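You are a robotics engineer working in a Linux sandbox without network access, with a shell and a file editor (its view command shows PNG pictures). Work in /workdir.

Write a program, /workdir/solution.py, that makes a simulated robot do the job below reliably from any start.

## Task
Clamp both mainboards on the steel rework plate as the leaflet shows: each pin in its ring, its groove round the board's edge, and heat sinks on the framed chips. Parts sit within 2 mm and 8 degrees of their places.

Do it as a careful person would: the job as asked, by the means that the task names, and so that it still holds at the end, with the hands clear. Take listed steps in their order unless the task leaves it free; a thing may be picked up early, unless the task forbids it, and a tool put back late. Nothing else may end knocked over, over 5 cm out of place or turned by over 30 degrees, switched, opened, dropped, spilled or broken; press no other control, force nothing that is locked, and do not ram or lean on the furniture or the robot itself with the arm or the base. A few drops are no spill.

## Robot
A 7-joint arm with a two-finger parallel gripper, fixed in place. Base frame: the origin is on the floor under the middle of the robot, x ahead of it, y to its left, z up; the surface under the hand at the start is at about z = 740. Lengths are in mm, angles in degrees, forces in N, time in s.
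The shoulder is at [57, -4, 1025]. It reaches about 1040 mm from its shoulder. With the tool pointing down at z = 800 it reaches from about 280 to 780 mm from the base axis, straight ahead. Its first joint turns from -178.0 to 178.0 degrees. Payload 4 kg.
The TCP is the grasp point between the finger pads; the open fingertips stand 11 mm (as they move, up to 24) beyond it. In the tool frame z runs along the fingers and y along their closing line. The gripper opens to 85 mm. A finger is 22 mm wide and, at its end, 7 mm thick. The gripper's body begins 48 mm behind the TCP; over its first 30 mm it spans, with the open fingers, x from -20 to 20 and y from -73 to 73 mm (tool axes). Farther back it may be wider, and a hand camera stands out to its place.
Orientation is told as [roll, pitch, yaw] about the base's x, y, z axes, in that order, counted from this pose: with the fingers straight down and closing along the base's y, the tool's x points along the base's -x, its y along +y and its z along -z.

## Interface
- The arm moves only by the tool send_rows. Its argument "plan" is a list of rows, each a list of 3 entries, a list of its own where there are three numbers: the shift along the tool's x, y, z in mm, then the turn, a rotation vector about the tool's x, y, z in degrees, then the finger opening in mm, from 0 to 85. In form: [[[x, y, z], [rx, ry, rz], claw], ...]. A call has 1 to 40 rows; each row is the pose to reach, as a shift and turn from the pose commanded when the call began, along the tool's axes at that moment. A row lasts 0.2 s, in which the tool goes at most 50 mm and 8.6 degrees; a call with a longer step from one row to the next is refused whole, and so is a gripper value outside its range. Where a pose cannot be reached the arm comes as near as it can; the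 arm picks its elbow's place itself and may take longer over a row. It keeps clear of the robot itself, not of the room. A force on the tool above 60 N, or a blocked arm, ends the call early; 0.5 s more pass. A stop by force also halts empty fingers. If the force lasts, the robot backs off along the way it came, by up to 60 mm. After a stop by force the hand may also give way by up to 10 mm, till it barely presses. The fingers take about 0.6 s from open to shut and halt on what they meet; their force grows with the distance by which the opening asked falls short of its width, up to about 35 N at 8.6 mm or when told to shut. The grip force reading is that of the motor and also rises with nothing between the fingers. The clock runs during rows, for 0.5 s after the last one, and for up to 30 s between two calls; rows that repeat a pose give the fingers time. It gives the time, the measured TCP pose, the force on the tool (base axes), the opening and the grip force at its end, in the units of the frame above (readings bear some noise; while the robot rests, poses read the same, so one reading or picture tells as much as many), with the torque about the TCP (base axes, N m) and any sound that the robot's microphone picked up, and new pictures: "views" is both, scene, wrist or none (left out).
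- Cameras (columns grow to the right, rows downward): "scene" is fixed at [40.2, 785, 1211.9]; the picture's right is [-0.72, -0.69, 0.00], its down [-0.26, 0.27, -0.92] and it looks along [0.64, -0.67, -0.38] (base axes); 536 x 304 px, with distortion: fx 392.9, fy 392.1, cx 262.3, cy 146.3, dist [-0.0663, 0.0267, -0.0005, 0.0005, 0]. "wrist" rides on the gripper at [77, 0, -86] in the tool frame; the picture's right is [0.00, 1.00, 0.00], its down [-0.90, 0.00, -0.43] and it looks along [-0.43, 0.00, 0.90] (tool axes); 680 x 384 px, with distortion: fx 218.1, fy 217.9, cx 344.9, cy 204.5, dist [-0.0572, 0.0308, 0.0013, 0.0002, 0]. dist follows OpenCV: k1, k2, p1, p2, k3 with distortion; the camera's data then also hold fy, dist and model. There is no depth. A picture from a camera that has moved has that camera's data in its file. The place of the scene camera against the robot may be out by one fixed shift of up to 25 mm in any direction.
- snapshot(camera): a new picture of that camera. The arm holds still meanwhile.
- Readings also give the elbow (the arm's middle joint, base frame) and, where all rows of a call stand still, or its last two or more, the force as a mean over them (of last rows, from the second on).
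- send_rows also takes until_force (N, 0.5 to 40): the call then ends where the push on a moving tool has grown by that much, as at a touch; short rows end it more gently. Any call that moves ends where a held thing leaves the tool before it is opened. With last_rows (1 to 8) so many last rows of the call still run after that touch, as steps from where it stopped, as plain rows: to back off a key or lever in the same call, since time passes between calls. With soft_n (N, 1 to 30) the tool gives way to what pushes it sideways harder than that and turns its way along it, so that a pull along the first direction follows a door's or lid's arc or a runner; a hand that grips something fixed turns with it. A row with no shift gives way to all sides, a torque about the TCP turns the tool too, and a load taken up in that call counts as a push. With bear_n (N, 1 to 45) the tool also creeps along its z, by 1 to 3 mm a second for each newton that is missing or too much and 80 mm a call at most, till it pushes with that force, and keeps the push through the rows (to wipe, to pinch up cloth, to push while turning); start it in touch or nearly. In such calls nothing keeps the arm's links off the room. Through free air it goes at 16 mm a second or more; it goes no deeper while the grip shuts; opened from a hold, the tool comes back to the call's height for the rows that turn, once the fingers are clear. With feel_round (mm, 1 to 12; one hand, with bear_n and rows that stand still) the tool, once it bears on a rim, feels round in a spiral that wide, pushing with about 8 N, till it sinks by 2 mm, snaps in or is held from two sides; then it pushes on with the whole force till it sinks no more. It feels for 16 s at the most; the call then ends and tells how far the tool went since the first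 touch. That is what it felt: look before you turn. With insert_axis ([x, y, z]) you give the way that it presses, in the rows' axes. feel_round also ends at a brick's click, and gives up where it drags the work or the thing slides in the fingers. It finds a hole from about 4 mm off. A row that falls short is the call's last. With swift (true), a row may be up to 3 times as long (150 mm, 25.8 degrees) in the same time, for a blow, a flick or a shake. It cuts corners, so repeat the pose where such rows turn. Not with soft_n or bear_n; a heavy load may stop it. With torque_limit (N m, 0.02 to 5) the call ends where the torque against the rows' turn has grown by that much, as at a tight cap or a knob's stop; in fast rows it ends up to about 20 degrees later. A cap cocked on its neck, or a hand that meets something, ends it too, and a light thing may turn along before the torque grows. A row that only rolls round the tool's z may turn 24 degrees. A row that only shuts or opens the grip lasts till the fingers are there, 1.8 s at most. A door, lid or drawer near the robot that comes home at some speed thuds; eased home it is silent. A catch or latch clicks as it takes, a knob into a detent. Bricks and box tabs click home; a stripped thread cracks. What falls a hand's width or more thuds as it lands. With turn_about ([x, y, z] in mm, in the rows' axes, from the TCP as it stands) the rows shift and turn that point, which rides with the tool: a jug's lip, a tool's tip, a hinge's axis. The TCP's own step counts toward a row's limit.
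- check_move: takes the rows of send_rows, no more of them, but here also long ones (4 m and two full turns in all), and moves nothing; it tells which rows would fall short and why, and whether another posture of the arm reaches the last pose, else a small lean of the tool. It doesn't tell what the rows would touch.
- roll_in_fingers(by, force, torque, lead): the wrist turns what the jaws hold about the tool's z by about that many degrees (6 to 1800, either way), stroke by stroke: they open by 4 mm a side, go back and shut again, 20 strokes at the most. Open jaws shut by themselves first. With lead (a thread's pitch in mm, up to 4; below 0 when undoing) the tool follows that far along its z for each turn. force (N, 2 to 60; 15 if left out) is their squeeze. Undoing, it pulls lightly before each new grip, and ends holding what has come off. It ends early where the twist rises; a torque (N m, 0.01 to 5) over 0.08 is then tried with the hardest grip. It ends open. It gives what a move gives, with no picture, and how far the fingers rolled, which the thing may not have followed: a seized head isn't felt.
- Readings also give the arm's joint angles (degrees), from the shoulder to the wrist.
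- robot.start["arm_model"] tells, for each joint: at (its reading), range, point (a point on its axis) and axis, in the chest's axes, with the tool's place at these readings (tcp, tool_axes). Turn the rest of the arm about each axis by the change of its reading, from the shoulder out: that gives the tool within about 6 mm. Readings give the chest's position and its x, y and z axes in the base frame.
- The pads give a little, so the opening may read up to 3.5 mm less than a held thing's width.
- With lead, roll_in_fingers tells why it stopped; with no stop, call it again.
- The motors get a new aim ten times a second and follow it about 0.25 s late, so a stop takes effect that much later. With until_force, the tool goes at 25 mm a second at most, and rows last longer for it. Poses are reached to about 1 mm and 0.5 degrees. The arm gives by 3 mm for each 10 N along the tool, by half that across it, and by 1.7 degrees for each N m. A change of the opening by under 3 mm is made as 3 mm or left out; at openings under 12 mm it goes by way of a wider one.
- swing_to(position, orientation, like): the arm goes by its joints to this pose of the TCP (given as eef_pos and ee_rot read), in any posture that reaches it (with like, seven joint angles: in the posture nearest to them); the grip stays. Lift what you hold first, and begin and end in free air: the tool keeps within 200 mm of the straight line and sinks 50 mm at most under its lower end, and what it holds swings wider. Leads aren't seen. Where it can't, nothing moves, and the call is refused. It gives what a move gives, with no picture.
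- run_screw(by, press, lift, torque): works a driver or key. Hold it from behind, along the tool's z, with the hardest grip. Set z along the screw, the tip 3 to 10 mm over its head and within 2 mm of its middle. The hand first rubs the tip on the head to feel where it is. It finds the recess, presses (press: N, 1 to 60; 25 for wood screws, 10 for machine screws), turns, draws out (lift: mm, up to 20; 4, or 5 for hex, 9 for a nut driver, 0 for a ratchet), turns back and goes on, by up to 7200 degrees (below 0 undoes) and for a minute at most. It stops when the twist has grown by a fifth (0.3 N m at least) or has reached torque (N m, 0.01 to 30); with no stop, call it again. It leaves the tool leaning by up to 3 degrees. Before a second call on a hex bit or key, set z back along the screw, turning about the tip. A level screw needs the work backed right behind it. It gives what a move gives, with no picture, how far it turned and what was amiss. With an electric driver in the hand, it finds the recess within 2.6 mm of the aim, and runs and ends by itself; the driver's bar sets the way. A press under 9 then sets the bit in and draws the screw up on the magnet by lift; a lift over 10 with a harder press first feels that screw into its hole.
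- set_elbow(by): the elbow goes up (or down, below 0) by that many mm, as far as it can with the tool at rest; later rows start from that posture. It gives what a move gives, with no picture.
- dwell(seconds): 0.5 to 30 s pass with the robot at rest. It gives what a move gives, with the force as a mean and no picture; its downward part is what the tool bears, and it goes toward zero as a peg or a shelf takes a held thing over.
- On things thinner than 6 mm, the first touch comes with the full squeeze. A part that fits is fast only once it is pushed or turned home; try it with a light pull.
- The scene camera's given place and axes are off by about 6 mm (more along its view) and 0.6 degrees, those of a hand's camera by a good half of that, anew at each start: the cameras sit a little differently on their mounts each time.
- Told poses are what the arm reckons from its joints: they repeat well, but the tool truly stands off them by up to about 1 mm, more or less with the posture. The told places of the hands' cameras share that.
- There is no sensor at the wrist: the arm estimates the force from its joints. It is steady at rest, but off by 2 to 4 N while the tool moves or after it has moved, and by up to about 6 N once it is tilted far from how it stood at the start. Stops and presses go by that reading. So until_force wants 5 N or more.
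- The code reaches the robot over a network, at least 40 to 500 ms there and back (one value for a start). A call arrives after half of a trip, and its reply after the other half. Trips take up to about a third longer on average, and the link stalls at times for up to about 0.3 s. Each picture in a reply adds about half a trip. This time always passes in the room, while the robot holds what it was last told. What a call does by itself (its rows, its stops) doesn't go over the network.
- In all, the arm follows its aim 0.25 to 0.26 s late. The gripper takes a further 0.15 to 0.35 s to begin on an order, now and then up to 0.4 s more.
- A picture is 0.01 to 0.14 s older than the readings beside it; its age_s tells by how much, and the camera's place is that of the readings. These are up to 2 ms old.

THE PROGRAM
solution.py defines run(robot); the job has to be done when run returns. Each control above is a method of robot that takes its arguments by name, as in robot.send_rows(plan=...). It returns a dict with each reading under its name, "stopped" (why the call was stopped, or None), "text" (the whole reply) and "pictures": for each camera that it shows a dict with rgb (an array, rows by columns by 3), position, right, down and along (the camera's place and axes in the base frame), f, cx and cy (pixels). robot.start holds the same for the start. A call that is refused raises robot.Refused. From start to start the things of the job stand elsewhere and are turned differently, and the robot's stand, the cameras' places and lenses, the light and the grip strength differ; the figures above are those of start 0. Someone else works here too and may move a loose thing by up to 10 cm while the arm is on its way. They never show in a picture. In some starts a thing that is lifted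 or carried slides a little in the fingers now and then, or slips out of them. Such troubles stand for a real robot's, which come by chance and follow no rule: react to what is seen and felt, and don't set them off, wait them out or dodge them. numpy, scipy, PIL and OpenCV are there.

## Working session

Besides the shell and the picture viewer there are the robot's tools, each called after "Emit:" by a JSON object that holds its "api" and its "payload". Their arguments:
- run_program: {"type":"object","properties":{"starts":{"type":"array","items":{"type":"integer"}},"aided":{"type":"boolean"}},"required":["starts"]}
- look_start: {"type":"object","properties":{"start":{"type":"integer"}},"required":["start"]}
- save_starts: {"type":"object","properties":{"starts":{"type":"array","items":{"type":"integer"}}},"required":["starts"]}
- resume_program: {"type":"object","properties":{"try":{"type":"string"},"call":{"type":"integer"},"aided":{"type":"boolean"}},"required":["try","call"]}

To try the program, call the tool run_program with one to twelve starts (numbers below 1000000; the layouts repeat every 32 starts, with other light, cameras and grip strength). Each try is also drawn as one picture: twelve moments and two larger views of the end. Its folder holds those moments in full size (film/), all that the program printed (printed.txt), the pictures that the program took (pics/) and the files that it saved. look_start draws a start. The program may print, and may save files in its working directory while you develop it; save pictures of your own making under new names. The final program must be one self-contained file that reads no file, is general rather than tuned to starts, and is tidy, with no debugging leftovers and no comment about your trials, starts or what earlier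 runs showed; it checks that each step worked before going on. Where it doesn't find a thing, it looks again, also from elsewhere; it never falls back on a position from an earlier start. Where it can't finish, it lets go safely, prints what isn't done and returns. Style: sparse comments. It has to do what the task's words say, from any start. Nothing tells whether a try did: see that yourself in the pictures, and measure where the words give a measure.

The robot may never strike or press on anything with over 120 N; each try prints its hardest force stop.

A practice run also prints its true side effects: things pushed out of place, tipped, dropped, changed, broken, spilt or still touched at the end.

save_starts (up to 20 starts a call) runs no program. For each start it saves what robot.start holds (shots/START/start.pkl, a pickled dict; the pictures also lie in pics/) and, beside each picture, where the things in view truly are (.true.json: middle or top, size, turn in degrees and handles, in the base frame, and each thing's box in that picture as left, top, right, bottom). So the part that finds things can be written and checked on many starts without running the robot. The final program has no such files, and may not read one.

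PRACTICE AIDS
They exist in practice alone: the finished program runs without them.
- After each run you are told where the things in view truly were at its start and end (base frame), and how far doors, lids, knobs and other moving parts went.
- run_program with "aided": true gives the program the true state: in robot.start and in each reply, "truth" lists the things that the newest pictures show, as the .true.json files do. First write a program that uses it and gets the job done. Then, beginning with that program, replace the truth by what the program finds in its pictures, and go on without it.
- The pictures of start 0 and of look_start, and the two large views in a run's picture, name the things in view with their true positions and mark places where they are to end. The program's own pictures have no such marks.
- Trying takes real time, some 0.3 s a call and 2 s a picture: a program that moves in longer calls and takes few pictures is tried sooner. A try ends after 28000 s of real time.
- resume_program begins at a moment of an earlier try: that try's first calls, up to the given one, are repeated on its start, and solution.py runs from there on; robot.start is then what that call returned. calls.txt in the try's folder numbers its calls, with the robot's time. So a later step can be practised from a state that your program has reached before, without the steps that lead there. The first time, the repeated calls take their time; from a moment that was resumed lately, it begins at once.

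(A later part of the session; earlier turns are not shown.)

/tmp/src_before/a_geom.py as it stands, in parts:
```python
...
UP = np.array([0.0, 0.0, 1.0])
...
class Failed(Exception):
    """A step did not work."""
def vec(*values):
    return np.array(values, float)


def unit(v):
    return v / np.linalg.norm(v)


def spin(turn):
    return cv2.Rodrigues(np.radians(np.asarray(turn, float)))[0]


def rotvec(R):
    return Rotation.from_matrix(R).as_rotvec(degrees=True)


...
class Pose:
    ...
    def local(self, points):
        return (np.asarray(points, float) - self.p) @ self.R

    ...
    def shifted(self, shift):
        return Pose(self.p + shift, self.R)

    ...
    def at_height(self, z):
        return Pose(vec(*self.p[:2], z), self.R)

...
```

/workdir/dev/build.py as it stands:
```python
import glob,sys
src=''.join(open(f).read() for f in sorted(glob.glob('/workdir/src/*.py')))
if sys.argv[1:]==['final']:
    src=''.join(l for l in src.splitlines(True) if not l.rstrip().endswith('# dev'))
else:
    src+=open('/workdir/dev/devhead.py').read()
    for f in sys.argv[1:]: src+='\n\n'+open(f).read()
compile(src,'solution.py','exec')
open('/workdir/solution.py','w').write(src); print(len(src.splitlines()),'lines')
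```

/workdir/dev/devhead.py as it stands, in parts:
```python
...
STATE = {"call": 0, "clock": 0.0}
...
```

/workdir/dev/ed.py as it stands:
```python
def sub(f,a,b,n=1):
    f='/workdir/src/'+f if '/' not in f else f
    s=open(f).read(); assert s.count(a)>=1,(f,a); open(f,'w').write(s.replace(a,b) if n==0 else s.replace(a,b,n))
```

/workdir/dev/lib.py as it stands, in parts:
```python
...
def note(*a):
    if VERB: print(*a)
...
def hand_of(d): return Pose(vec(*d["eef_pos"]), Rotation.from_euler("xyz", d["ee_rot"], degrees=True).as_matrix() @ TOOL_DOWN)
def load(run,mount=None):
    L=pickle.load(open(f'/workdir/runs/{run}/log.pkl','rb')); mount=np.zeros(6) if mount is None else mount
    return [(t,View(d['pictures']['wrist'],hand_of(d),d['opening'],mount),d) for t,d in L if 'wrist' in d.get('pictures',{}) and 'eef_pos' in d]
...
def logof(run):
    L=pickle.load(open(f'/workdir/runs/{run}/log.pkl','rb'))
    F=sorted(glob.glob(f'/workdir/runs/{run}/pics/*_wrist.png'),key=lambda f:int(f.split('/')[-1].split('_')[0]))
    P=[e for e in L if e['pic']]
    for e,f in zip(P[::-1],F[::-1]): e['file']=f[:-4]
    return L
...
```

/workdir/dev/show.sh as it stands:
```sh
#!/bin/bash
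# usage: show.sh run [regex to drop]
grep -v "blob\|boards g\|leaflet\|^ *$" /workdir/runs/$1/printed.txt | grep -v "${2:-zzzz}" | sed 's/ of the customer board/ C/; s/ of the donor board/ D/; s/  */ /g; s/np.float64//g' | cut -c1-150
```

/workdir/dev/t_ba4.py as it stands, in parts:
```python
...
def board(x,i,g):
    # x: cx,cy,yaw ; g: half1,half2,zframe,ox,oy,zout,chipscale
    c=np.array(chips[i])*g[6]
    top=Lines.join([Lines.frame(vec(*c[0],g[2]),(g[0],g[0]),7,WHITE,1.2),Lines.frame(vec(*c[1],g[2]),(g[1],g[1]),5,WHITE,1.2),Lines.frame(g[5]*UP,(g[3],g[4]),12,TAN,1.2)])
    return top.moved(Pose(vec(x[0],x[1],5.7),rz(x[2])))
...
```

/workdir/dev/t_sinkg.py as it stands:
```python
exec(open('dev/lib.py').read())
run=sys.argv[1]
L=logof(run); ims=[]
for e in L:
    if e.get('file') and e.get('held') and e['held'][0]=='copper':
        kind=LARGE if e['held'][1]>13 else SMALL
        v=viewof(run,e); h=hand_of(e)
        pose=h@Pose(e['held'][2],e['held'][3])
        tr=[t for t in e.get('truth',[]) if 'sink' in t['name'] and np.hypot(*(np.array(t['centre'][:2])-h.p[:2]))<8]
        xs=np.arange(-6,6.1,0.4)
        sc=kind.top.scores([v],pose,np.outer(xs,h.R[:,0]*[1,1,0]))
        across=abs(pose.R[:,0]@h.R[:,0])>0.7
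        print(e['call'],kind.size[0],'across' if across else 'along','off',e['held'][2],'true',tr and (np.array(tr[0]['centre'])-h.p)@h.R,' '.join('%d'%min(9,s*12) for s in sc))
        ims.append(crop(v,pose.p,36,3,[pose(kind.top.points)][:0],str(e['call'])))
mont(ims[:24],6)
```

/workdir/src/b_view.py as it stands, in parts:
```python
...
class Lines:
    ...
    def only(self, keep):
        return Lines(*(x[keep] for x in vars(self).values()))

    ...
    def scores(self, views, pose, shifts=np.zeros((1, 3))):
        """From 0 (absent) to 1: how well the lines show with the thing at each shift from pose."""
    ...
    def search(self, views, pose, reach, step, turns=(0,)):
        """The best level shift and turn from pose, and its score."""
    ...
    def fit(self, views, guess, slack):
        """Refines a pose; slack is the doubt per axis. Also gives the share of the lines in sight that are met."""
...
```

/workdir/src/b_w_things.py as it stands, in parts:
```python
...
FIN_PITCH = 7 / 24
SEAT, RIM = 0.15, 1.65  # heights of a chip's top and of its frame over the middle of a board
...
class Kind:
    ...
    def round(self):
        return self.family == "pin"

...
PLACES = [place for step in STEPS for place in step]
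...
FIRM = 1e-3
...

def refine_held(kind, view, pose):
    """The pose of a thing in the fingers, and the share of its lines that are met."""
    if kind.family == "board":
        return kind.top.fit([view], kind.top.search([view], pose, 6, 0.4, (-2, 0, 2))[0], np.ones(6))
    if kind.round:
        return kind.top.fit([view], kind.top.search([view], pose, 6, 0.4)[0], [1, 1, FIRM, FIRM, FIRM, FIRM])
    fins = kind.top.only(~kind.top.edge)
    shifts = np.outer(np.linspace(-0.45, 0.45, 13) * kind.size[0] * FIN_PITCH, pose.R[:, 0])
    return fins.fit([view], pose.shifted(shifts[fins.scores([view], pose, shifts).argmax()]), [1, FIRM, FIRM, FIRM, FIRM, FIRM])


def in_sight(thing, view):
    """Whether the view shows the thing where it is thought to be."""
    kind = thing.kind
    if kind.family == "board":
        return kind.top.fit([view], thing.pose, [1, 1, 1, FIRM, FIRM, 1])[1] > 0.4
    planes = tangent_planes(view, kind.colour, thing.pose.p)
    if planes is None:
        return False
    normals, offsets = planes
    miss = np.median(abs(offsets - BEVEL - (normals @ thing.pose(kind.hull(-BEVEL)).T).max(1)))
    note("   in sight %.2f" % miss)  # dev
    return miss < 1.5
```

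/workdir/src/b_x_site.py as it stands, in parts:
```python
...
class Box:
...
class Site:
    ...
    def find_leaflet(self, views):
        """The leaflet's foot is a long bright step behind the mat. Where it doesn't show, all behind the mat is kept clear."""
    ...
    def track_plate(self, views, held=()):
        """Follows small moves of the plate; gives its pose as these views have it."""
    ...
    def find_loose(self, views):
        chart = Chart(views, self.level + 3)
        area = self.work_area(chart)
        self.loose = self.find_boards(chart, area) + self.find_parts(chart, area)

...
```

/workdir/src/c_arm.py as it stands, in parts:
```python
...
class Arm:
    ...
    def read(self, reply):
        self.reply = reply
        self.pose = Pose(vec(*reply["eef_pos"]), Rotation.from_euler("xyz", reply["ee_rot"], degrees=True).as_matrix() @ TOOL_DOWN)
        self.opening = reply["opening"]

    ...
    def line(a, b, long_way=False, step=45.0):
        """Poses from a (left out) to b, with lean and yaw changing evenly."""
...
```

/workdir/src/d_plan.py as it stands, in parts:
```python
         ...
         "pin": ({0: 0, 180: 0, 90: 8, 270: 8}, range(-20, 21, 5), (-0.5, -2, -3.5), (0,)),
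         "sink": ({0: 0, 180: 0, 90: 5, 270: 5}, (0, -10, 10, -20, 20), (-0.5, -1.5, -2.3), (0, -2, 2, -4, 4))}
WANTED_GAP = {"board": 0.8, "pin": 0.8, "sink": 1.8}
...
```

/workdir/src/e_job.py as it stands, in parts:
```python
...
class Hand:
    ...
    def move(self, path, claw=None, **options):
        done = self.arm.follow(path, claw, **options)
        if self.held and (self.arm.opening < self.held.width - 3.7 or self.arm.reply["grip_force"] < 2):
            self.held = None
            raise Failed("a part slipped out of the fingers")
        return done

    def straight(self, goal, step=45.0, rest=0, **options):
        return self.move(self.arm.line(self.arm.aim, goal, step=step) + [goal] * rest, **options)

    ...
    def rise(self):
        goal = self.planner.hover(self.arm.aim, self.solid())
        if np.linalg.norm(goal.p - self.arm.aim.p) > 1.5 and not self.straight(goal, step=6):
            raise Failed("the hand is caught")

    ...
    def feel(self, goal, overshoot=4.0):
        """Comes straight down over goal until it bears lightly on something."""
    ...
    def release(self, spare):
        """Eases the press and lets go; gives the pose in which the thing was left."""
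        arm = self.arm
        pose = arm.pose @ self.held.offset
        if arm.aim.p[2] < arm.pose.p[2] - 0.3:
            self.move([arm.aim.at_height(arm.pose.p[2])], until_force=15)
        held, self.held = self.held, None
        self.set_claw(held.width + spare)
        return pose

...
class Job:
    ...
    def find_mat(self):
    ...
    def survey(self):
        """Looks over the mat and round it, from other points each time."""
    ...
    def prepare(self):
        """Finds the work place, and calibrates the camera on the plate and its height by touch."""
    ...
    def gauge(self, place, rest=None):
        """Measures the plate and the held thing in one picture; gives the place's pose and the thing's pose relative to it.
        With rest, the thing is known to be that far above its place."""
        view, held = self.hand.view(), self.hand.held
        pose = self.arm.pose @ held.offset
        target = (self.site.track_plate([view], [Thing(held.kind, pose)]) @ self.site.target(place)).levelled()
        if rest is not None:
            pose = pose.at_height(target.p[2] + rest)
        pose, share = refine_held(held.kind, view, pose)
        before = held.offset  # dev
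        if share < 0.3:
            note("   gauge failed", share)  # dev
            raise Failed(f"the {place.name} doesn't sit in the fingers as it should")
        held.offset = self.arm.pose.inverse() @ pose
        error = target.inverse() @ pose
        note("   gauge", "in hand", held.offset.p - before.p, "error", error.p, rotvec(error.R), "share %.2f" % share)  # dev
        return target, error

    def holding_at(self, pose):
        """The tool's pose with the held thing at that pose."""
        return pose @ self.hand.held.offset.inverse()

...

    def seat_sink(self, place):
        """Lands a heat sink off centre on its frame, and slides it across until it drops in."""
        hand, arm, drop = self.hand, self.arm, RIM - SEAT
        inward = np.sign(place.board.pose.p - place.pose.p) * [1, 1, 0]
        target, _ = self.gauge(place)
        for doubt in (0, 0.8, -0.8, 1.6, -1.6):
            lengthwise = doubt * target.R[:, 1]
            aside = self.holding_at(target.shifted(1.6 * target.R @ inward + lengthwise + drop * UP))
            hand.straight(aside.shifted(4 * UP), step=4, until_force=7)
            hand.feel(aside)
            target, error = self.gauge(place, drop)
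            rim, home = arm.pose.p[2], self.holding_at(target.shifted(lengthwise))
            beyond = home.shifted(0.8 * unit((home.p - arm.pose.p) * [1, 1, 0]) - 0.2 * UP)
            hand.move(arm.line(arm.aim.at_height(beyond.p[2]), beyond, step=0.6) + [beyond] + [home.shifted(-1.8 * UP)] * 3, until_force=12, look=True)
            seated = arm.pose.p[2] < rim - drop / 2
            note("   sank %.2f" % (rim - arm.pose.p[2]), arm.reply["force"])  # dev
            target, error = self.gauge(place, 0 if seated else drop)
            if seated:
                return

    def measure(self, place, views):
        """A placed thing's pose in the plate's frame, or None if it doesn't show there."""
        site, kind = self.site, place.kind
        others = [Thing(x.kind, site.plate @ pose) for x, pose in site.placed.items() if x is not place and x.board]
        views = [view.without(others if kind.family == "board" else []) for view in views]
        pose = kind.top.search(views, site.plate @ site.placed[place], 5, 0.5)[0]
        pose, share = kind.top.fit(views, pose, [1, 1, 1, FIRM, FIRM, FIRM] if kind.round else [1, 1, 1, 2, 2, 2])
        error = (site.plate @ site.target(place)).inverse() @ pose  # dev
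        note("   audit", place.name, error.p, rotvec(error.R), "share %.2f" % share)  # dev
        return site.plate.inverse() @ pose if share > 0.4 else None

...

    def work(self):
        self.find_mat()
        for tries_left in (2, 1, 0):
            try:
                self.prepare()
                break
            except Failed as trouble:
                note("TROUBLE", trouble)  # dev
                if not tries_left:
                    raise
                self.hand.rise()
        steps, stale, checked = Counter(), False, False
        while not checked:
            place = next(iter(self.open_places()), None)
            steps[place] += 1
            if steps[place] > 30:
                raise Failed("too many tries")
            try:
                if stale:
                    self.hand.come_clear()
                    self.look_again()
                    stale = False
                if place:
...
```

```bash
cd /workdir && dev/show.sh 016_start27 "plate moved\|feel\|audit\|in sight\|upright\|gripped\|gauge in" | cut -c1-135 | awk '/heat sink/{f=1} f||/Looking|AMISS/' | head -70; python3 dev/t_sinkg.py 016_start4 | cut -c1-100
```

```text
[198 396] == large heat sink C copper 16.0 [579.79 303.37 753.87] False
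[201 402] recognise copper 16.0 [579.94 302.77 751.37] up [0. 0. 1.] miss 0.24/0.26 margin 3.11 views 3
[201 402] == large heat sink C copper 16.0 [579.94 302.77 751.37] True
[201 402] plan [-2. 0. 24.82] yaw -52 12 2
[210 422] sank 1.50 [-2.9, -1.6, 3.8]
[217 434] AMISS red pin C
[217 434] == red pin C red 15.0 [616.23 177.09 759.86] True
[217 434] plan [ 0. 0. 26.35] yaw 0 12 8
[232 460] == small heat sink C copper 11.0 [479.88 102.63 753.87] False
[235 466] recognise copper 11.0 [479.77 101.96 751.37] up [-0. -0. 1.] miss 0.19/0.20 margin 1.56 views 3
[235 466] == small heat sink C copper 11.0 [479.77 101.96 751.37] True
[235 466] plan [-0. -2. 25.9] yaw -80 12 2
[243 484] gauge failed 0.26666666666666666
Looking again: the small heat sink C doesn't sit in the fingers as it should.
[255 508] == small heat sink C copper 11.0 [479.84 102.75 753.87] False
[258 515] recognise copper 11.0 [479.97 102.48 751.37] up [ 0. -0. 1.] miss 0.13/0.14 margin 1.90 views 3
[258 515] == small heat sink C copper 11.0 [479.97 102.48 751.37] True
[258 515] plan [-0. -2. 25.9] yaw -81 12 2
[267 536] sank -0.10 [-2.4, -0.3, 5.1]
[267 536] gauge failed 0.26666666666666666
Looking again: the small heat sink C doesn't sit in the fingers as it should.
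[279 561] == small heat sink C copper 11.0 [481. 103.91 753.87] False
[282 568] recognise copper 11.0 [480.62 102.28 751.37] up [-0. -0. 1.] miss 0.20/0.21 margin 1.83 views 3
[282 568] == small heat sink C copper 11.0 [480.62 102.28 751.37] True
[282 568] plan [-0. -2. 25.9] yaw 98 12 2
[291 589] sank 0.10 [-0.6, -0.9, 5.2]
[291 589] gauge failed 0.23529411764705882
Looking again: the small heat sink C doesn't sit in the fingers as it should.
[303 614] == small heat sink C copper 11.0 [481.75 103. 753.87] False
[306 621] recognise copper 11.0 [481.31 103.17 751.37] up [0. 0. 1.] miss 0.14/0.15 margin 1.81 views 3
[306 621] == small heat sink C copper 11.0 [481.31 103.17 751.37] True
[306 621] plan [-0. -2. 25.9] yaw -82 12 2
[315 642] sank 0.20 [-0.8, -1.6, 5.8]
[319 649] sank 0.30 [-1.1, 1.4, 4.3]
[322 653] gauge failed 0.16666666666666666
Looking again: the small heat sink C doesn't sit in the fingers as it should.
[334 677] == small heat sink C copper 11.0 [482.5 104.25 753.87] False
[337 684] recognise copper 11.0 [482.41 104.09 751.37] up [ 0. -0. 1.] miss 0.23/0.24 margin 1.71 views 3
[337 684] == small heat sink C copper 11.0 [482.41 104.09 751.37] True
[337 684] plan [-0. -2. 25.9] yaw -81 12 2
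[346 706] sank 0.30 [-0.2, 0.6, 6.2]
[349 710] gauge failed 0.26666666666666666
Looking again: the small heat sink C doesn't sit in the fingers as it should.
[361 734] == small heat sink C copper 11.0 [483.82 104.43 753.87] False
[364 741] recognise copper 11.0 [483.14 103.57 751.37] up [-0. -0. 1.] miss 0.23/0.25 margin 1.84 views 3
[364 741] == small heat sink C copper 11.0 [483.14 103.57 751.37] True
[364 741] plan [-0. -2. 25.9] yaw 98 12 2
[373 761] sank 0.20 [-0.7, -0.8, 6.0]
[373 761] gauge failed 0.26666666666666666
Looking again: the small heat sink C doesn't sit in the fingers as it should.
[385 787] == small heat sink C copper 11.0 [484. 103.5 753.87] False
[388 794] recognise copper 11.0 [483.59 104.1 751.37] up [ 0. -0. 1.] miss 0.13/0.14 margin 1.74 views 3
[388 794] == small heat sink C copper 11.0 [483.59 104.1 751.37] True
[388 794] plan [-0. -2. 25.9] yaw -83 12 2
[397 816] sank 0.00 [-1.0, 0.3, 5.0]
[397 816] gauge failed 0.26666666666666666
Looking again: the small heat sink C doesn't sit in the fingers as it should.
[409 841] == small heat sink C copper 11.0 [485.16 105.75 753.87] False
[412 848] recognise copper 11.0 [484.81 104.24 751.37] up [ 0. -0. 1.] miss 0.19/0.20 margin 1.87 views 3
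[412 848] == small heat sink C copper 11.0 [484.81 104.24 751.37] True
[412 848] plan [-0. -2. 25.9] yaw 96 12 2
[420 866] gauge failed 0.26666666666666666
Looking again: the small heat sink C doesn't sit in the fingers as it should.
Stopped: too many tries. Not done: small heat sink C, large heat sink D, small heat sink of the donor board.
[429 884] END
230 16.0 across off [ 1.9   0.   25.13] true [ 1.46 -0.32 24.7 ] 6 6 6 6 0 0 0 0 1 1 6 9 9 9 9 7 0 0
233 16.0 across off [ 0.88 -0.   25.13] true [ 1.75  0.42 24.5 ] 0 0 2 6 7 7 6 4 0 0 0 0 1 2 9 9 9 9
234 16.0 across off [ 1.28  0.   25.19] true [ 1.6  -0.22 24.9 ] 0 6 6 6 6 6 0 0 0 0 1 1 7 9 9 9 9 7
247 11.0 across off [ 1.76 -0.   26.63] true [ 1.46  0.17 26.41] 0 0 0 1 6 6 6 1 0 1 1 4 9 9 9 2 0 0
250 11.0 across off [ 0.94 -0.   26.63] true [ 1.64  0.41 25.6 ] 4 0 0 0 1 3 6 6 6 0 0 1 1 5 9 9 9 1
251 11.0 across off [ 1.26  0.   26.15] true [ 1.79  0.01 25.39] 3 0 0 0 0 4 6 6 4 0 0 1 1 8 9 9 6 1
254 11.0 across off [ 1.44 -0.   25.62] true [ 1.5 -0.5 25.5] 4 3 0 0 0 0 5 7 7 4 0 0 1 1 8 9 9 6 1 
255 11.0 across off [ 1.39 -0.   25.94] true [ 1.19  0.1  25.4 ] 2 0 0 0 0 5 6 6 4 0 0 1 1 8 9 9 6 1
258 11.0 across off [ 1.31 -0.   25.73] true [ 1.14  0.05 25.5 ] 4 2 0 0 0 0 5 6 6 2 0 1 1 2 9 9 9 4
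259 11.0 across off [ 1.24 -0.   25.98] true [ 0.95 -0.19 26.1 ] 3 1 0 0 0 1 6 6 5 0 0 1 1 3 9 9 9 2
290 16.0 along off [ 0.17 -0.   25.43] true [ 0.45  0.36 24.7 ] 3 3 3 2 3 3 3 3 3 4 4 3 3 4 4 4 5 5 
293 16.0 along off [ 0.17 -0.45 25.43] true [ 0.2   0.41 24.7 ] 1 1 1 1 2 2 2 2 2 2 2 2 2 3 3 4 4 5 
294 16.0 along off [ 0.17  0.05 25.15] true [ 0.65 -0.74 24.71] 0 0 0 1 1 1 1 1 0 0 1 2 2 2 2 2 2 3 
297 16.0 along off [ 0.17 -0.79 25.08] true [ 0.51  0.16 24.8 ] 1 1 1 2 2 2 2 1 2 2 2 3 3 3 3 4 5 6 
298 16.0 along off [ 0.17 -0.36 25.24] true [ 0.63  0.16 24.6 ] 1 2 2 2 2 2 2 2 3 3 3 3 3 4 4 4 5 6 
301 16.0 along off [ 0.17 -0.43 25.16] true [ 0.12 -0.15 24.4 ] 1 1 2 2 2 2 2 2 2 3 3 3 3 4 4 5 5 5 
302 16.0 along off [ 0.17 -0.49 24.72] true [ 0.15  0.45 25.  ] 2 3 3 4 4 4 4 5 5 5 5 6 6 6 6 6 6 7 
319 11.0 along off [ 0.66 -0.   26.25] true [] 0 2 7 8 7 5 2 1 1 1 1 3 9 9 9 9 6 3 2 2 1 1 5 5 6 5 2
322 11.0 along off [ 0.66 -0.   26.25] true [] 0 0 0 5 7 7 6 2 0 0 0 0 2 7 9 9 9 6 2 1 1 0 0 3 5 5 5
333 11.0 along off [ 3.55  0.   26.82] true [ 2.28 -0.08 26.76] 5 5 6 6 6 6 6 6 5 5 5 4 4 4 3 3 2 2 
334 11.0 along off [ 3.55  0.   26.82] true [ 2.28 -0.26 26.24] 0 0 0 0 0 0 0 0 1 1 2 2 2 3 2 3 3 3 
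337 11.0 along off [ 3.55  0.   26.82] true [ 3.37 -0.01 26.79] 0 0 0 0 0 1 1 1 2 2 2 2 2 3 3 3 3 3 
352 11.0 along off [ 3.85  0.   27.24] true [ 3.11  0.45 26.43] 5 5 5 5 5 5 5 5 4 3 3 3 2 2 1 1 1 1 
355 11.0 along off [ 3.85  0.92 27.24] true [ 2.94 -0.32 26.49] 0 0 0 0 0 0 0 0 1 1 1 1 1 2 2 2 2 2 
357 11.0 along off [ 3.85  0.92 27.24] true [ 3.12 -0.02 27.17] 0 0 0 0 0 0 0 1 1 1 1 1 1 2 2 2 2 2 
360 11.0 along off [ 3.85  0.92 27.24] true [ 3.39 -0.02 26.97] 0 0 0 0 0 0 0 1 1 1 1 2 2 2 2 2 2 2 
387 11.0 along off [ 3.71 -0.   26.44] true [ 3.28 -0.18 26.26] 3 3 4 4 4 4 4 4 4 3 3 2 2 2 1 1 1 1 
388 11.0 along off [ 3.71 -0.   26.44] true [ 3.14  0.31 26.  ] 0 0 0 0 0 0 0 0 0 0 0 0 1 1 2 2 2 2 
391 11.0 along off [ 3.71 -0.   26.44] true [ 2.58  0.09 25.78] 0 0 0 0 0 1 1 1 2 2 3 3 3 3 3 3 3 3 
406 11.0 along off [ 3.8   0.   26.55] true [ 3.56  0.33 26.48] 5 5 5 5 5 5 4 4 3 3 3 3 2 2 2 2 1 1 
407 11.0 along off [ 3.8   0.   26.55] true [ 3.12 -0.16 25.99] 0 0 0 0 0 0 0 0 0 0 0 0 1 1 1 2 2 2 
410 11.0 along off [ 3.8   0.   26.55] true [ 3.65 -0.7  26.45] 0 0 0 0 0 0 0 0 1 1 2 2 2 2 2 3 3 3 
425 11.0 along off [ 4.04 -0.   26.89] true [ 3.67 -0.69 26.54] 6 5 5 5 4 4 4 3 3 3 3 2 2 2 2 2 2 1 
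426 11.0 along off [ 4.04 -0.   26.89] true [ 3.41 -0.7  26.21] 0 0 0 0 0 0 0 0 0 0 0 0 0 1 1 1 2 1 
429 11.0 along off [ 4.04 -0.   26.89] true [ 3.88  0.32 26.99] 0 0 0 0 0 0 0 1 1 1 2 2 2 2 2 3 3 3 
444 11.0 along off [ 3.97 -0.   26.37] true [ 3.81 -0.21 25.96] 4 4 4 4 4 3 3 3 2 2 1 1 1 1 1 1 1 1 
445 11.0 along off [ 3.97 -0.   26.37] true [ 4.    0.12 25.48] 0 0 0 0 0 0 0 0 0 0 0 0 1 1 1 2 2 2 
448 11.0 along off [ 3.97 -0.   26.37] true [ 3.71 -0.23 26.2 ] 0 0 0 0 0 0 1 1 2 2 2 2 3 3 3 3 3 2 
```

View /tmp/a.png

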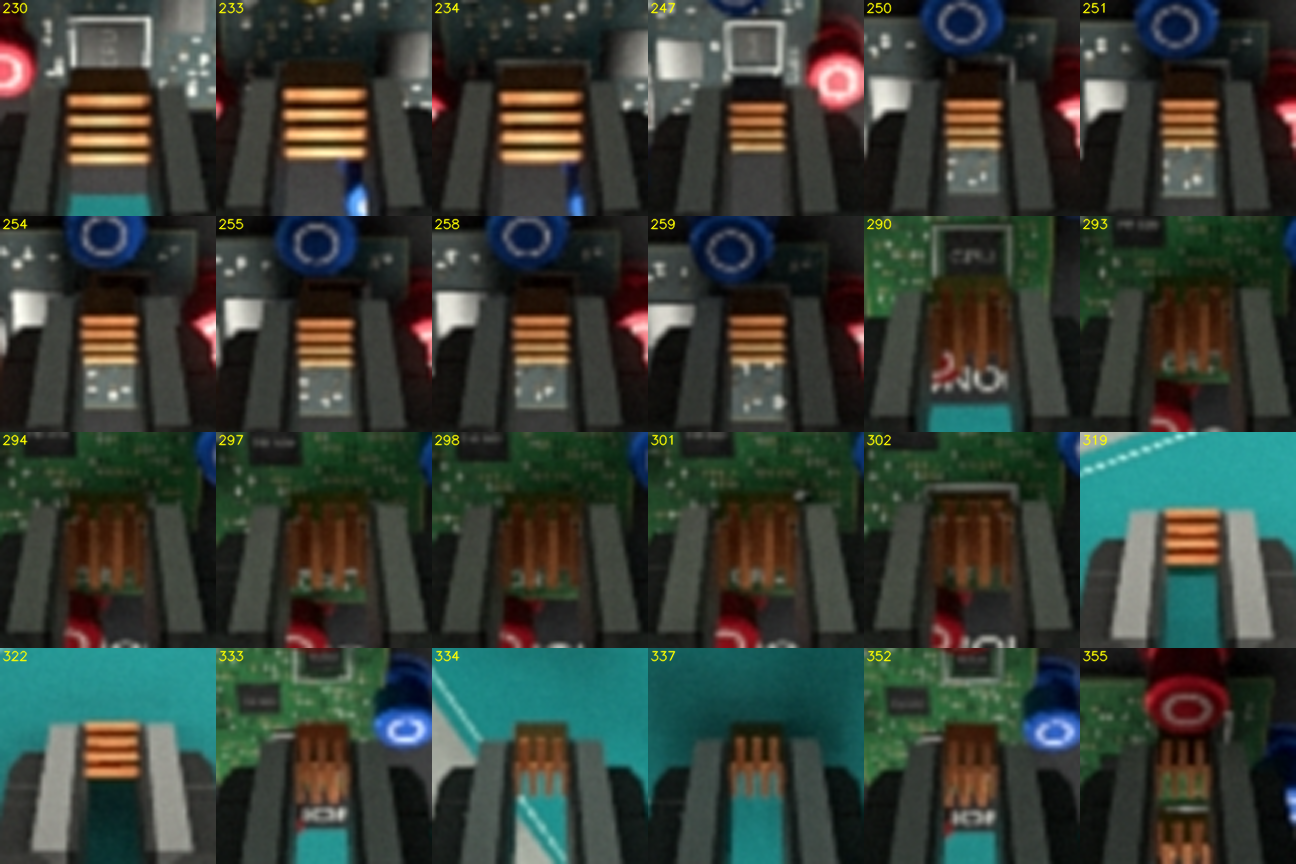

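```bash
cd /workdir && cat > dev/t_push.py <<'EOF'
exec(open('dev/lib.py').read())
run,a,b=sys.argv[1],int(sys.argv[2]),int(sys.argv[3])
for e in logof(run):
    if a<=e['call']<=b and 'eef_pos' in e:
        h=hand_of(e); aim=Pose(*e['aim']); P=Pose(*e['plate'])
        T=e.get('truth',[]); pl=[t for t in T if 'plate' in t['name']]
        near=[(t['name'][:5],np.round(P.local(t['centre']),1).tolist()) for t in T if np.hypot(*(np.array(t['centre'][:2])-h.p[:2]))<32 and 'board' not in t['name']]
        print(e['call'],'r',e.get('rows'),'c',e.get('claw'),P.local(h.p).round(1),'lag',((h.p-aim.p)@P.R).round(1),'F',(np.array(e['force'])@P.R).round(0),e['opening'],(e['stopped'] or '')[:8],near if e['pic'] else '')
EOF
python3 dev/t_push.py 016_start27 206 215; echo; python3 dev/t_push.py 016_start4 247 264; dev/show.sh 016_start4 | grep "^\[2[2-9][0-9]" | grep "gauge\|feel" | cut -c1-120 | head -30
```

```text
206 r 7 c 11.0 [-63.9  14.8  58. ] lag [0.2 0.  0. ] F [ 1. -1. -0.] 15.9  [('red c', [-61.7, 38.4, 8.1]), ('blue ', [-84.0, 1.5, 8.1]), ('large', [-62.9, 14.4, 34.1])]
207 r 5 c 11.0 [-60.6  13.   41. ] lag [ 0.3 -0.1 -0.7] F [-0. -1.  1.] 15.9  
208 r 8 c 11.0 [-61.   13.3  37.3] lag [-0.1  0.2  3.6] F [ 1. -1.  1.] 15.9 stopped  
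209 r 3 c 11.0 [-61.   13.4  37.2] lag [-0.1  0.3  2.1] F [ 1. -2.  4.] 15.9  [('red c', [-61.2, 38.4, 8.1]), ('blue ', [-83.4, 1.5, 8.1]), ('large', [-60.3, 13.4, 13.1])]
210 r 10 c 11.0 [-63.7  14.6  35.7] lag [-0.5 -0.1  1.8] F [ 2. -3.  4.] 15.9  [('red c', [-61.4, 38.4, 8.1]), ('blue ', [-83.6, 1.5, 8.1]), ('large', [-62.5, 14.4, 11.1])]
211 r 1 c 11.0 [-63.7  14.5  35.7] lag [-0.5 -0.2  0. ] F [ 1. -2.  0.] 15.9  
212 r 2 c 18.0 [-63.7  14.6  35.7] lag [-0.5 -0.1  0. ] F [ 1. -1. -1.] 18.1  
213 r 3 c 18.0 [-63.5  14.4  52.5] lag [-0.2 -0.3  0.3] F [-0. -2. -2.] 18.1  
214 r 5 c 85.0 [-132.1   78.5   51.6] lag [ 0.1 -0.5 -0.6] F [-0. -2.  0.] 85.1  []
215 r 6 c 85.0 [-124.3  -77.4   39.3] lag [0.2 0.4 0.4] F [-1. -1. -1.] 85.1  []

247 r 20 c 6.0 [-49.2 -19.8  59.9] lag [ 0.1 -0.2 -0.2] F [ 0.  0. -0.] 10.8  [('blue ', [-27.5, -15.3, 8.5]), ('red c', [-50.8, -39.0, 8.5]), ('small', [-47.6, -20.0, 33.5])]
248 r 5 c 6.0 [-50.4 -18.4  43.4] lag [-0.4 -0.4 -0.3] F [-1. -4.  0.] 10.8  
249 r 8 c 6.0 [-50.3 -18.   39.2] lag [-0.3 -0.   3.5] F [-1.  0.  1.] 10.8 stopped  
250 r 3 c 6.0 [-50.3 -17.8  39.1] lag [-0.3  0.2  2.1] F [-1. -0.  4.] 10.8  [('blue ', [-27.7, -15.4, 8.5]), ('red c', [-50.9, -39.2, 8.5]), ('small', [-48.7, -18.2, 13.5])]
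251 r 9 c 6.0 [-49.5 -18.4  38.9] lag [-0.7  1.2  3.1] F [-1. -1.  6.] 10.8  [('blue ', [-27.8, -15.5, 8.5]), ('red c', [-51.0, -39.3, 8.5]), ('small', [-47.8, -18.3, 13.5])]
252 r 2 c 6.0 [-51.3 -16.8  42.6] lag [-0.7  0.3 -0.3] F [-0.  1.  0.] 10.8  
253 r 8 c 6.0 [-51.3 -16.9  39.2] lag [-0.7  0.2  4.3] F [ 0. -2.  0.] 10.8 stopped  
254 r 3 c 6.0 [-51.3 -16.7  39. ] lag [-0.7  0.4  2. ] F [-0. -1.  3.] 10.8  [('blue ', [-27.9, -15.4, 8.5]), ('red c', [-51.1, -39.2, 8.5]), ('small', [-49.9, -16.2, 13.5])]
255 r 10 c 6.0 [-49.9 -17.1  38.9] lag [-1.   1.7  3.2] F [ 1. -3.  7.] 10.8  [('blue ', [-27.7, -15.3, 8.5]), ('red c', [-51.0, -39.1, 8.5]), ('small', [-48.8, -17.1, 13.5])]
256 r 2 c 6.0 [-50.7 -18.8  42.2] lag [-0.3 -0.1 -0.7] F [-1.  0.  0.] 10.8  
257 r 8 c 6.0 [-50.8 -18.3  39.1] lag [-0.4  0.4  4.2] F [-1. -2.  1.] 10.8 stopped  
258 r 3 c 6.0 [-50.8 -18.1  39. ] lag [-0.4  0.6  2.1] F [-1. -3.  4.] 10.8  [('blue ', [-27.7, -15.4, 8.5]), ('red c', [-50.9, -39.1, 8.5]), ('small', [-49.7, -18.2, 13.5])]
259 r 10 c 6.0 [-48.6 -20.3  37.6] lag [0.2 0.1 1.9] F [-2. -2.  5.] 10.8  [('blue ', [-27.6, -15.3, 8.5]), ('red c', [-50.9, -41.1, 8.5]), ('small', [-47.7, -20.1, 11.5])]
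260 r 1 c 6.0 [-48.8 -20.4  37.7] lag [0.2 0.1 0.1] F [-2. -1.  2.] 10.8  
261 r 2 c 13.0 [-48.7 -20.3  37.7] lag [0.3 0.2 0.1] F [-2. -1.  1.] 13.1  
262 r 3 c 13.0 [-49.  -20.5  52.1] lag [-0.1 -0.  -0.3] F [-0. -1. -0.] 13.1  
263 r 5 c 85.0 [-128.4  -82.9   52.8] lag [-0.3 -0.   0.5] F [-3.  1. -1.] 84.7  []
264 r 6 c 85.0 [-124.5   78.3   39.1] lag [-0.5  0.   0.2] F [ 0. -2.  2.] 84.7  []
[230 494] gauge in hand [-1.02 -0. -0. ] error [-0.27 0.08 21.18] [-0.1 -0.1 0.17] share 1.00
[233 499] feel -0.42 -0.52 [-2.2, 1.4, 4.8]
[233 499] gauge in hand [0.39 0. 0.05] error [ 1.7 -1.09 1.5 ] [ 0. -0.1 0.21] share 1.00
[234 502] gauge in hand [ 0.04 0. -0.35] error [-0.01 0.43 -0. ] [-0.1 -0. 0.2] share 1.00
[247 532] gauge in hand [-0.83 -0. -0. ] error [-0.75 -0.47 21.71] [-0.1 -0.3 0.2] share 1.00
[250 538] feel -0.50 -0.60 [-0.4, 0.5, 4.5]
[250 538] gauge in hand [ 0.32 0. -0.48] error [-1.66 1.71 1.5 ] [-0. 0.1 0.01] share 1.00
[251 540] gauge in hand [ 0.18 -0. -0.53] error [-0.74 1.41 1.5 ] [0.2 0.2 0.12] share 1.00
[254 545] feel 0.30 0.10 [-1.3, 0.1, 3.0]
[254 545] gauge in hand [-0.05 0. 0.32] error [-2.37 2.97 1.5 ] [0.2 0.2 0.12] share 1.00
[255 548] gauge in hand [-0.08 -0. -0.21] error [-1.06 2.52 1.5 ] [0.2 0.2 0.09] share 1.00
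[258 553] feel 0.20 0.10 [-3.1, 1.1, 4.4]
[258 553] gauge in hand [-0.07 0. 0.25] error [-2.06 1.56 1.5 ] [0.1 0.1 0.02] share 1.00
[259 556] gauge in hand [ 0.15 0. -0.14] error [ 0.09 -0.85 -0. ] [-0. 0.1 0.03] share 1.00
[272 580] gauge in hand [ 0.53 -0.37 0.04] error [ 5.69 -0.83 27.48] [ 0.2 -0.1 -1. ] share 0.96
[275 586] feel 0.59 0.49 [-1.7, -0.1, 4.2]
[275 586] gauge in hand [0.37 0.04 0.35] error [ 7.3 -0.86 -0. ] [-0.3 -0.1 -0.05] share 1.00
[277 590] gauge in hand [-0.61 0.15 -0.1 ] error [ 0.96 -0.27 -0. ] [-0.3 -0.2 -0.04] share 1.00
[278 592] gauge in hand [-0.19 -0.11 0.2 ] error [-0.06 -0.63 0. ] [-0.3 -0.2 -0.05] share 1.00
[290 618] gauge in hand [-0. -0.45 0. ] error [-0.53 -0.99 21.51] [ 0.1 0.1 -0.04] share 0.50
[293 624] feel 0.01 0.01 [-2.0, 0.5, 4.8]
[293 624] gauge in hand [ 0. 0.5 -0.28] error [-1.3 2.21 1.5 ] [ 0.2 -0. -0.05] share 0.40
[294 626] gauge in hand [ 0. -0.83 -0.07] error [-0.7 0.8 1.5] [ 0.4 0.1 -0.03] share 0.47
[297 631] feel 0.10 0.10 [-2.0, -1.8, 5.7]
[297 631] gauge in hand [-0. 0.43 0.16] error [-1.28 3.01 1.5 ] [0.2 0.1 0. ] share 0.38
[298 634] gauge in hand [ 0. -0.07 -0.08] error [-0.23 1.8 1.5 ] [ 0.4 0.1 -0. ] share 0.56
```

```bash
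cd /workdir && cat > /tmp/p4.py <<'EOF'
exec(open('dev/ed.py').read())
s=open('src/e_job.py').read()
a=s.index('    def seat_sink(self, place):'); b=s.index('    def measure(self')
s=s[:a]+'''    def seat_sink(self, place):
        """Feels the height of a chip's frame, then dips a corner of the heat sink into it, slides that home and levels the sink."""
        hand, arm, drop = self.hand, self.arm, RIM - SEAT
        inward = np.sign(place.board.pose.p - place.pose.p) * [1, 1, 0]
        corner = (inward - UP) * place.kind.size / 2

        def dipped(shift, lift, tilt):
            R = spin(tilt * unit(np.cross(UP, inward)))
            return self.holding_at(target @ Pose(corner - R @ corner + inward * shift + lift * UP, R))

        target, _ = self.gauge(place)
        hand.straight(dipped(1.8, drop + 4, 0), step=4, until_force=7)
        hand.feel(dipped(1.8, drop, 0))
        target, _ = self.gauge(place, drop)
        rim = arm.pose.p[2]
        for way in (1.8, 2.6, 3.4):
            hand.move([arm.aim.at_height(rim + 1.5)] + [dipped(-way, drop + 1.5, 8)] * 2, until_force=15)
            stops = [arm.aim, dipped(-way, -0.3, 8), dipped(way * vec(1, -1, 0), -0.3, 8)] + [dipped(way, -0.3, tilt) for tilt in (8, 6, 4, 2, 0)]
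            path = [x for a, b in zip(stops, stops[1:]) for x in arm.line(a, b, step=1.3)]
            hand.move(path + [dipped(way, -1.8, 0)] * 3, until_force=15, look=True)
            seated = arm.pose.p[2] < rim - drop / 2
            note("   sank %.2f" % (rim - arm.pose.p[2]), arm.reply["force"])  # dev
            target, _ = self.gauge(place, 0 if seated else drop)
            if seated:
                return

'''+s[b:]
open('src/e_job.py','w').write(s)
sub('e_job.py','''        if arm.aim.p[2] < arm.pose.p[2] - 0.3:
            self.move([arm.aim.at_height(arm.pose.p[2])], until_force=15)
''','''        if arm.aim.p[2] < arm.pose.p[2] - 0.3:
            self.move([Pose(arm.pose.p, arm.aim.R)], until_force=15)
''')
sub('e_job.py','''        pose, share = refine_held(held.kind, view, pose)
        before = held.offset  # dev
        if share < 0.3:
            note("   gauge failed", share)  # dev
            raise Failed(f"the {place.name} doesn't sit in the fingers as it should")
''','''        pose = refine_held(held.kind, view, pose)
        before = held.offset  # dev
        if not pose:
            raise Failed(f"the {place.name} doesn't sit in the fingers as it should")
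''')
sub('e_job.py',''', rotvec(error.R), "share %.2f" % share)  # dev
        return target, error''',''', rotvec(error.R))  # dev
        return target, error''')
s=open('src/b_w_things.py').read()
a=s.index('def refine_held('); b=s.index('def in_sight(')
s=s[:a]+'''def refine_held(kind, view, pose):
    """The pose of a thing in the fingers, or None. A heat sink's fins don't show from every side; then the given pose stands."""
    if kind.family == "sink":
        fins = kind.top.only(~kind.top.edge)
        shifts = np.outer(np.linspace(-0.45, 0.45, 13) * kind.size[0] * FIN_PITCH, pose.R[:, 0])
        found, share = fins.fit([view], pose.shifted(shifts[fins.scores([view], pose, shifts).argmax()]), [1] + [FIRM] * 5)
        note("   held share %.2f" % share)  # dev
        return found if share > 0.6 else pose
    turns, slack = ((0,), [1, 1] + [FIRM] * 4) if kind.round else ((-2, 0, 2), np.ones(6))
    found, share = kind.top.fit([view], kind.top.search([view], pose, 6, 0.4, turns)[0], slack)
    note("   held share %.2f" % share)  # dev
    return found if share > 0.35 else None


'''+s[b:]
open('src/b_w_things.py','w').write(s)
sub('d_plan.py','"sink": ({0: 0, 180: 0, 90: 5, 270: 5},','"sink": ({0: 0, 180: 0, 90: 1, 270: 1},')
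EOF
python3 /tmp/p4.py; for r in 016_start4 016_start27; do dev/show.sh $r | grep "audit.*sink" | cut -c1-120 | head -14;  dev/show.sh $r | grep "plate moved" | awk '{print $NF}' | tr -d '[]' | sort -n | head -5 | xargs; done; cat dev/x2.py | head -40
```

```text
[239 510] audit large heat sink C [-0.04 0.32 0.13] [-0.6 0.5 0.09] share 0.80
[264 563] audit large heat sink C [-0.05 -0.47 -0.01] [-0.08 -0.06 0.49] share 0.77
[264 563] audit small heat sink C [-0.01 -1.05 0.17] [ 0.36 -0.73 -0.09] share 0.75
[282 599] audit large heat sink C [ 0.05 0.62 -0.03] [-0.14 -0.58 0.11] share 0.79
[282 599] audit small heat sink C [-0.24 0.61 -0.1 ] [-0.41 -0.1 0.03] share 0.89
[307 650] audit large heat sink D [ 0.29 -0.25 -0.1 ] [-0.65 -0.81 0.47] share 0.88
0.57 0.57 0.58 0.63 0.65
[215 429] audit large heat sink C [-0.46 0.24 0.13] [-0.24 -0.41 0.62] share 0.84
[232 460] audit large heat sink C [0.52 0.02 0.01] [ 0.7 -0.06 -0.26] share 0.82
0.6 0.6 0.61 0.61 0.62


def run(robot):
    robot = Logged(robot)
    job = Job(robot)
    robot.job = job
    hand, arm = job.hand, job.arm
    arm.claw = 10
    def tell(tag):
        note(tag, arm.pose.p, arm.reply["force"], [(t["name"][:5], t["centre"], t["yaw"], t["tilt"]) for t in arm.reply["truth"] if "plate" in t["name"] or ("red" in t["name"] and t["centre"][0] > 600 and t["centre"][1] < 50)])
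    for _ in range(3):
        hand.move([arm.aim] * 3, look=True); tell("hold")
    for _ in range(4):
        hand.straight(arm.aim.shifted(vec(1, 0, 0)), step=0.3, look=True); tell("out")
    for _ in range(3):
        hand.straight(arm.aim.shifted(vec(-2.4, 0, 0)), step=0.6, look=True); tell("in")
    for _ in range(3):
        hand.straight(arm.aim.shifted(vec(2.4, 0, 0)), step=0.6, look=True); tell("out")
    robot.save(True)
```

```bash
cd /workdir && cat > /tmp/p5.py <<'EOF'
exec(open('dev/ed.py').read())
sub('e_job.py','''    def work(self):
        self.find_mat()
        for tries_left in (2, 1, 0):
            try:
                self.prepare()
                break
''','''    def begin(self):
        self.find_mat()
        for tries_left in (2, 1, 0):
            try:
                return self.prepare()
''')
sub('e_job.py','''                self.hand.rise()
        steps, stale, checked''','''                self.hand.rise()

    def work(self):
        self.begin()
        steps, stale, checked''')
EOF
python3 /tmp/p5.py
cat > dev/mkres.py <<'EOF'
"""usage: mkres.py RUN CALL [extra files] -> builds a solution that goes on from that call with the logged state"""
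import sys,pickle,subprocess
run,call=sys.argv[1],int(sys.argv[2])
L=pickle.load(open(f'/workdir/runs/{run}/log.pkl','rb'))
e=[x for x in L if x['call']==call+1][0]; p=[x for x in L if x['call']==call][0]
state={k:e[k] for k in ('mount','level','plate','placed')}; state['claw']=p.get('claw',85); state['aim']=p['aim']
open('/tmp/res.py','w').write(f'''
def _begin(self):
    e = pickle.loads({pickle.dumps(state)!r})
    STATE["call"] = {call}
    site = self.site
    self.hand.mount[:] = e["mount"]
    self.arm.claw = e["claw"]
    site.level, site.plate = e["level"], Pose(*e["plate"])
    site.placed = {{PLACES[i]: Pose(*x) for i, x in e["placed"].items()}}
    site.mat = Box(Pose(site.plate.p - 9 * UP, np.eye(3)), vec(130, 300, 3))
    site.leaflet = Box(Pose(vec(1200, 0, 800), np.eye(3)), vec(10, 10, 10))
    views = self.survey()
    site.find_mat(views); site.find_leaflet(views); site.track_plate(views); site.find_loose(views)
Job.begin = _begin
''')
subprocess.run(['python3','/workdir/dev/build.py','/tmp/res.py']+sys.argv[3:])
EOF
python3 dev/mkres.py 016_start27 198; sed -n 195,200p runs/016_start27/calls.txt | cut -c1-100
```

```text
1650 lines
195 391.3 s send_rows
196 392.6 s send_rows
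197 394.5 s send_rows
198 396.5 s send_rows
199 398.3 s send_rows
200 400.1 s send_rows
```

Emit:
{"api": "resume_program", "payload": {"try": "016_start27", "call": 198, "aided": true}}

```text
start 27: the program ran to its end; ended at 699 s after 144 calls; force stops 0; side effects: none; picture: runs/017_start27/film.png
truly, at the start (base frame, mm): customer mainboard middle [665.0, 285.0, 756.0], turned -90.0 degrees; donor mainboard middle [665.0, 380.0, 756.0], turned -90.0 degrees; steel rework plate middle [575.0, 115.0, 753.0], turned -90.0 degrees; red clamp pin middle [715.0, 47.0, 754.0], turned 3.0 degrees; red clamp pin middle [687.0, 95.0, 754.0], turned -136.0 degrees; blue clamp pin middle [429.0, 86.0, 748.0], turned 28.0 degrees; blue clamp pin middle [717.0, -162.0, 754.0], turned 99.0 degrees; yellow clamp pin middle [658.0, -140.0, 754.0], turned -81.0 degrees; red clamp pin middle [482.0, 39.0, 754.0], turned -171.0 degrees; red clamp pin middle [643.0, -20.0, 754.0], turned 111.0 degrees; blue clamp pin middle [698.0, 169.0, 754.0], turned -179.0 degrees; blue clamp pin middle [532.0, -220.0, 754.0], turned 29.0 degrees; large heat sink middle [579.0, 303.0, 751.0], turned -52.0 degrees; small heat sink middle [479.0, 102.0, 751.0], turned 10.0 degrees; large heat sink middle [716.0, 461.0, 749.0], turned -84.0 degrees; small heat sink middle [407.0, 161.0, 745.0], turned 31.0 degrees
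truly, at the end (base frame, mm): customer mainboard middle [575.0, 155.0, 758.0], turned -88.0 degrees; donor mainboard middle [579.0, 43.0, 758.0], turned -88.0 degrees; steel rework plate middle [577.0, 99.0, 753.0], turned -88.0 degrees; red clamp pin middle [540.0, 47.0, 760.0], turned 5.0 degrees; red clamp pin middle [614.0, 162.0, 760.0], turned -73.0 degrees; blue clamp pin middle [560.0, 127.0, 760.0], turned 29.0 degrees; blue clamp pin middle [586.0, 16.0, 760.0], turned -155.0 degrees; yellow clamp pin middle [592.0, 128.0, 760.0], turned -63.0 degrees; red clamp pin middle [536.0, 149.0, 760.0], turned -169.0 degrees; red clamp pin middle [618.0, 39.0, 760.0], turned 113.0 degrees; blue clamp pin middle [576.0, 183.0, 760.0], turned -177.0 degrees; blue clamp pin middle [578.0, 71.0, 760.0], turned 62.0 degrees; large heat sink middle [590.0, 161.0, 763.0], turned -88.0 degrees; small heat sink middle [556.0, 146.0, 763.0], turned 93.0 degrees; large heat sink middle [563.0, 39.0, 763.0], turned -88.0 degrees; small heat sink middle [601.0, 37.0, 763.0], turned 92.0 degrees
```

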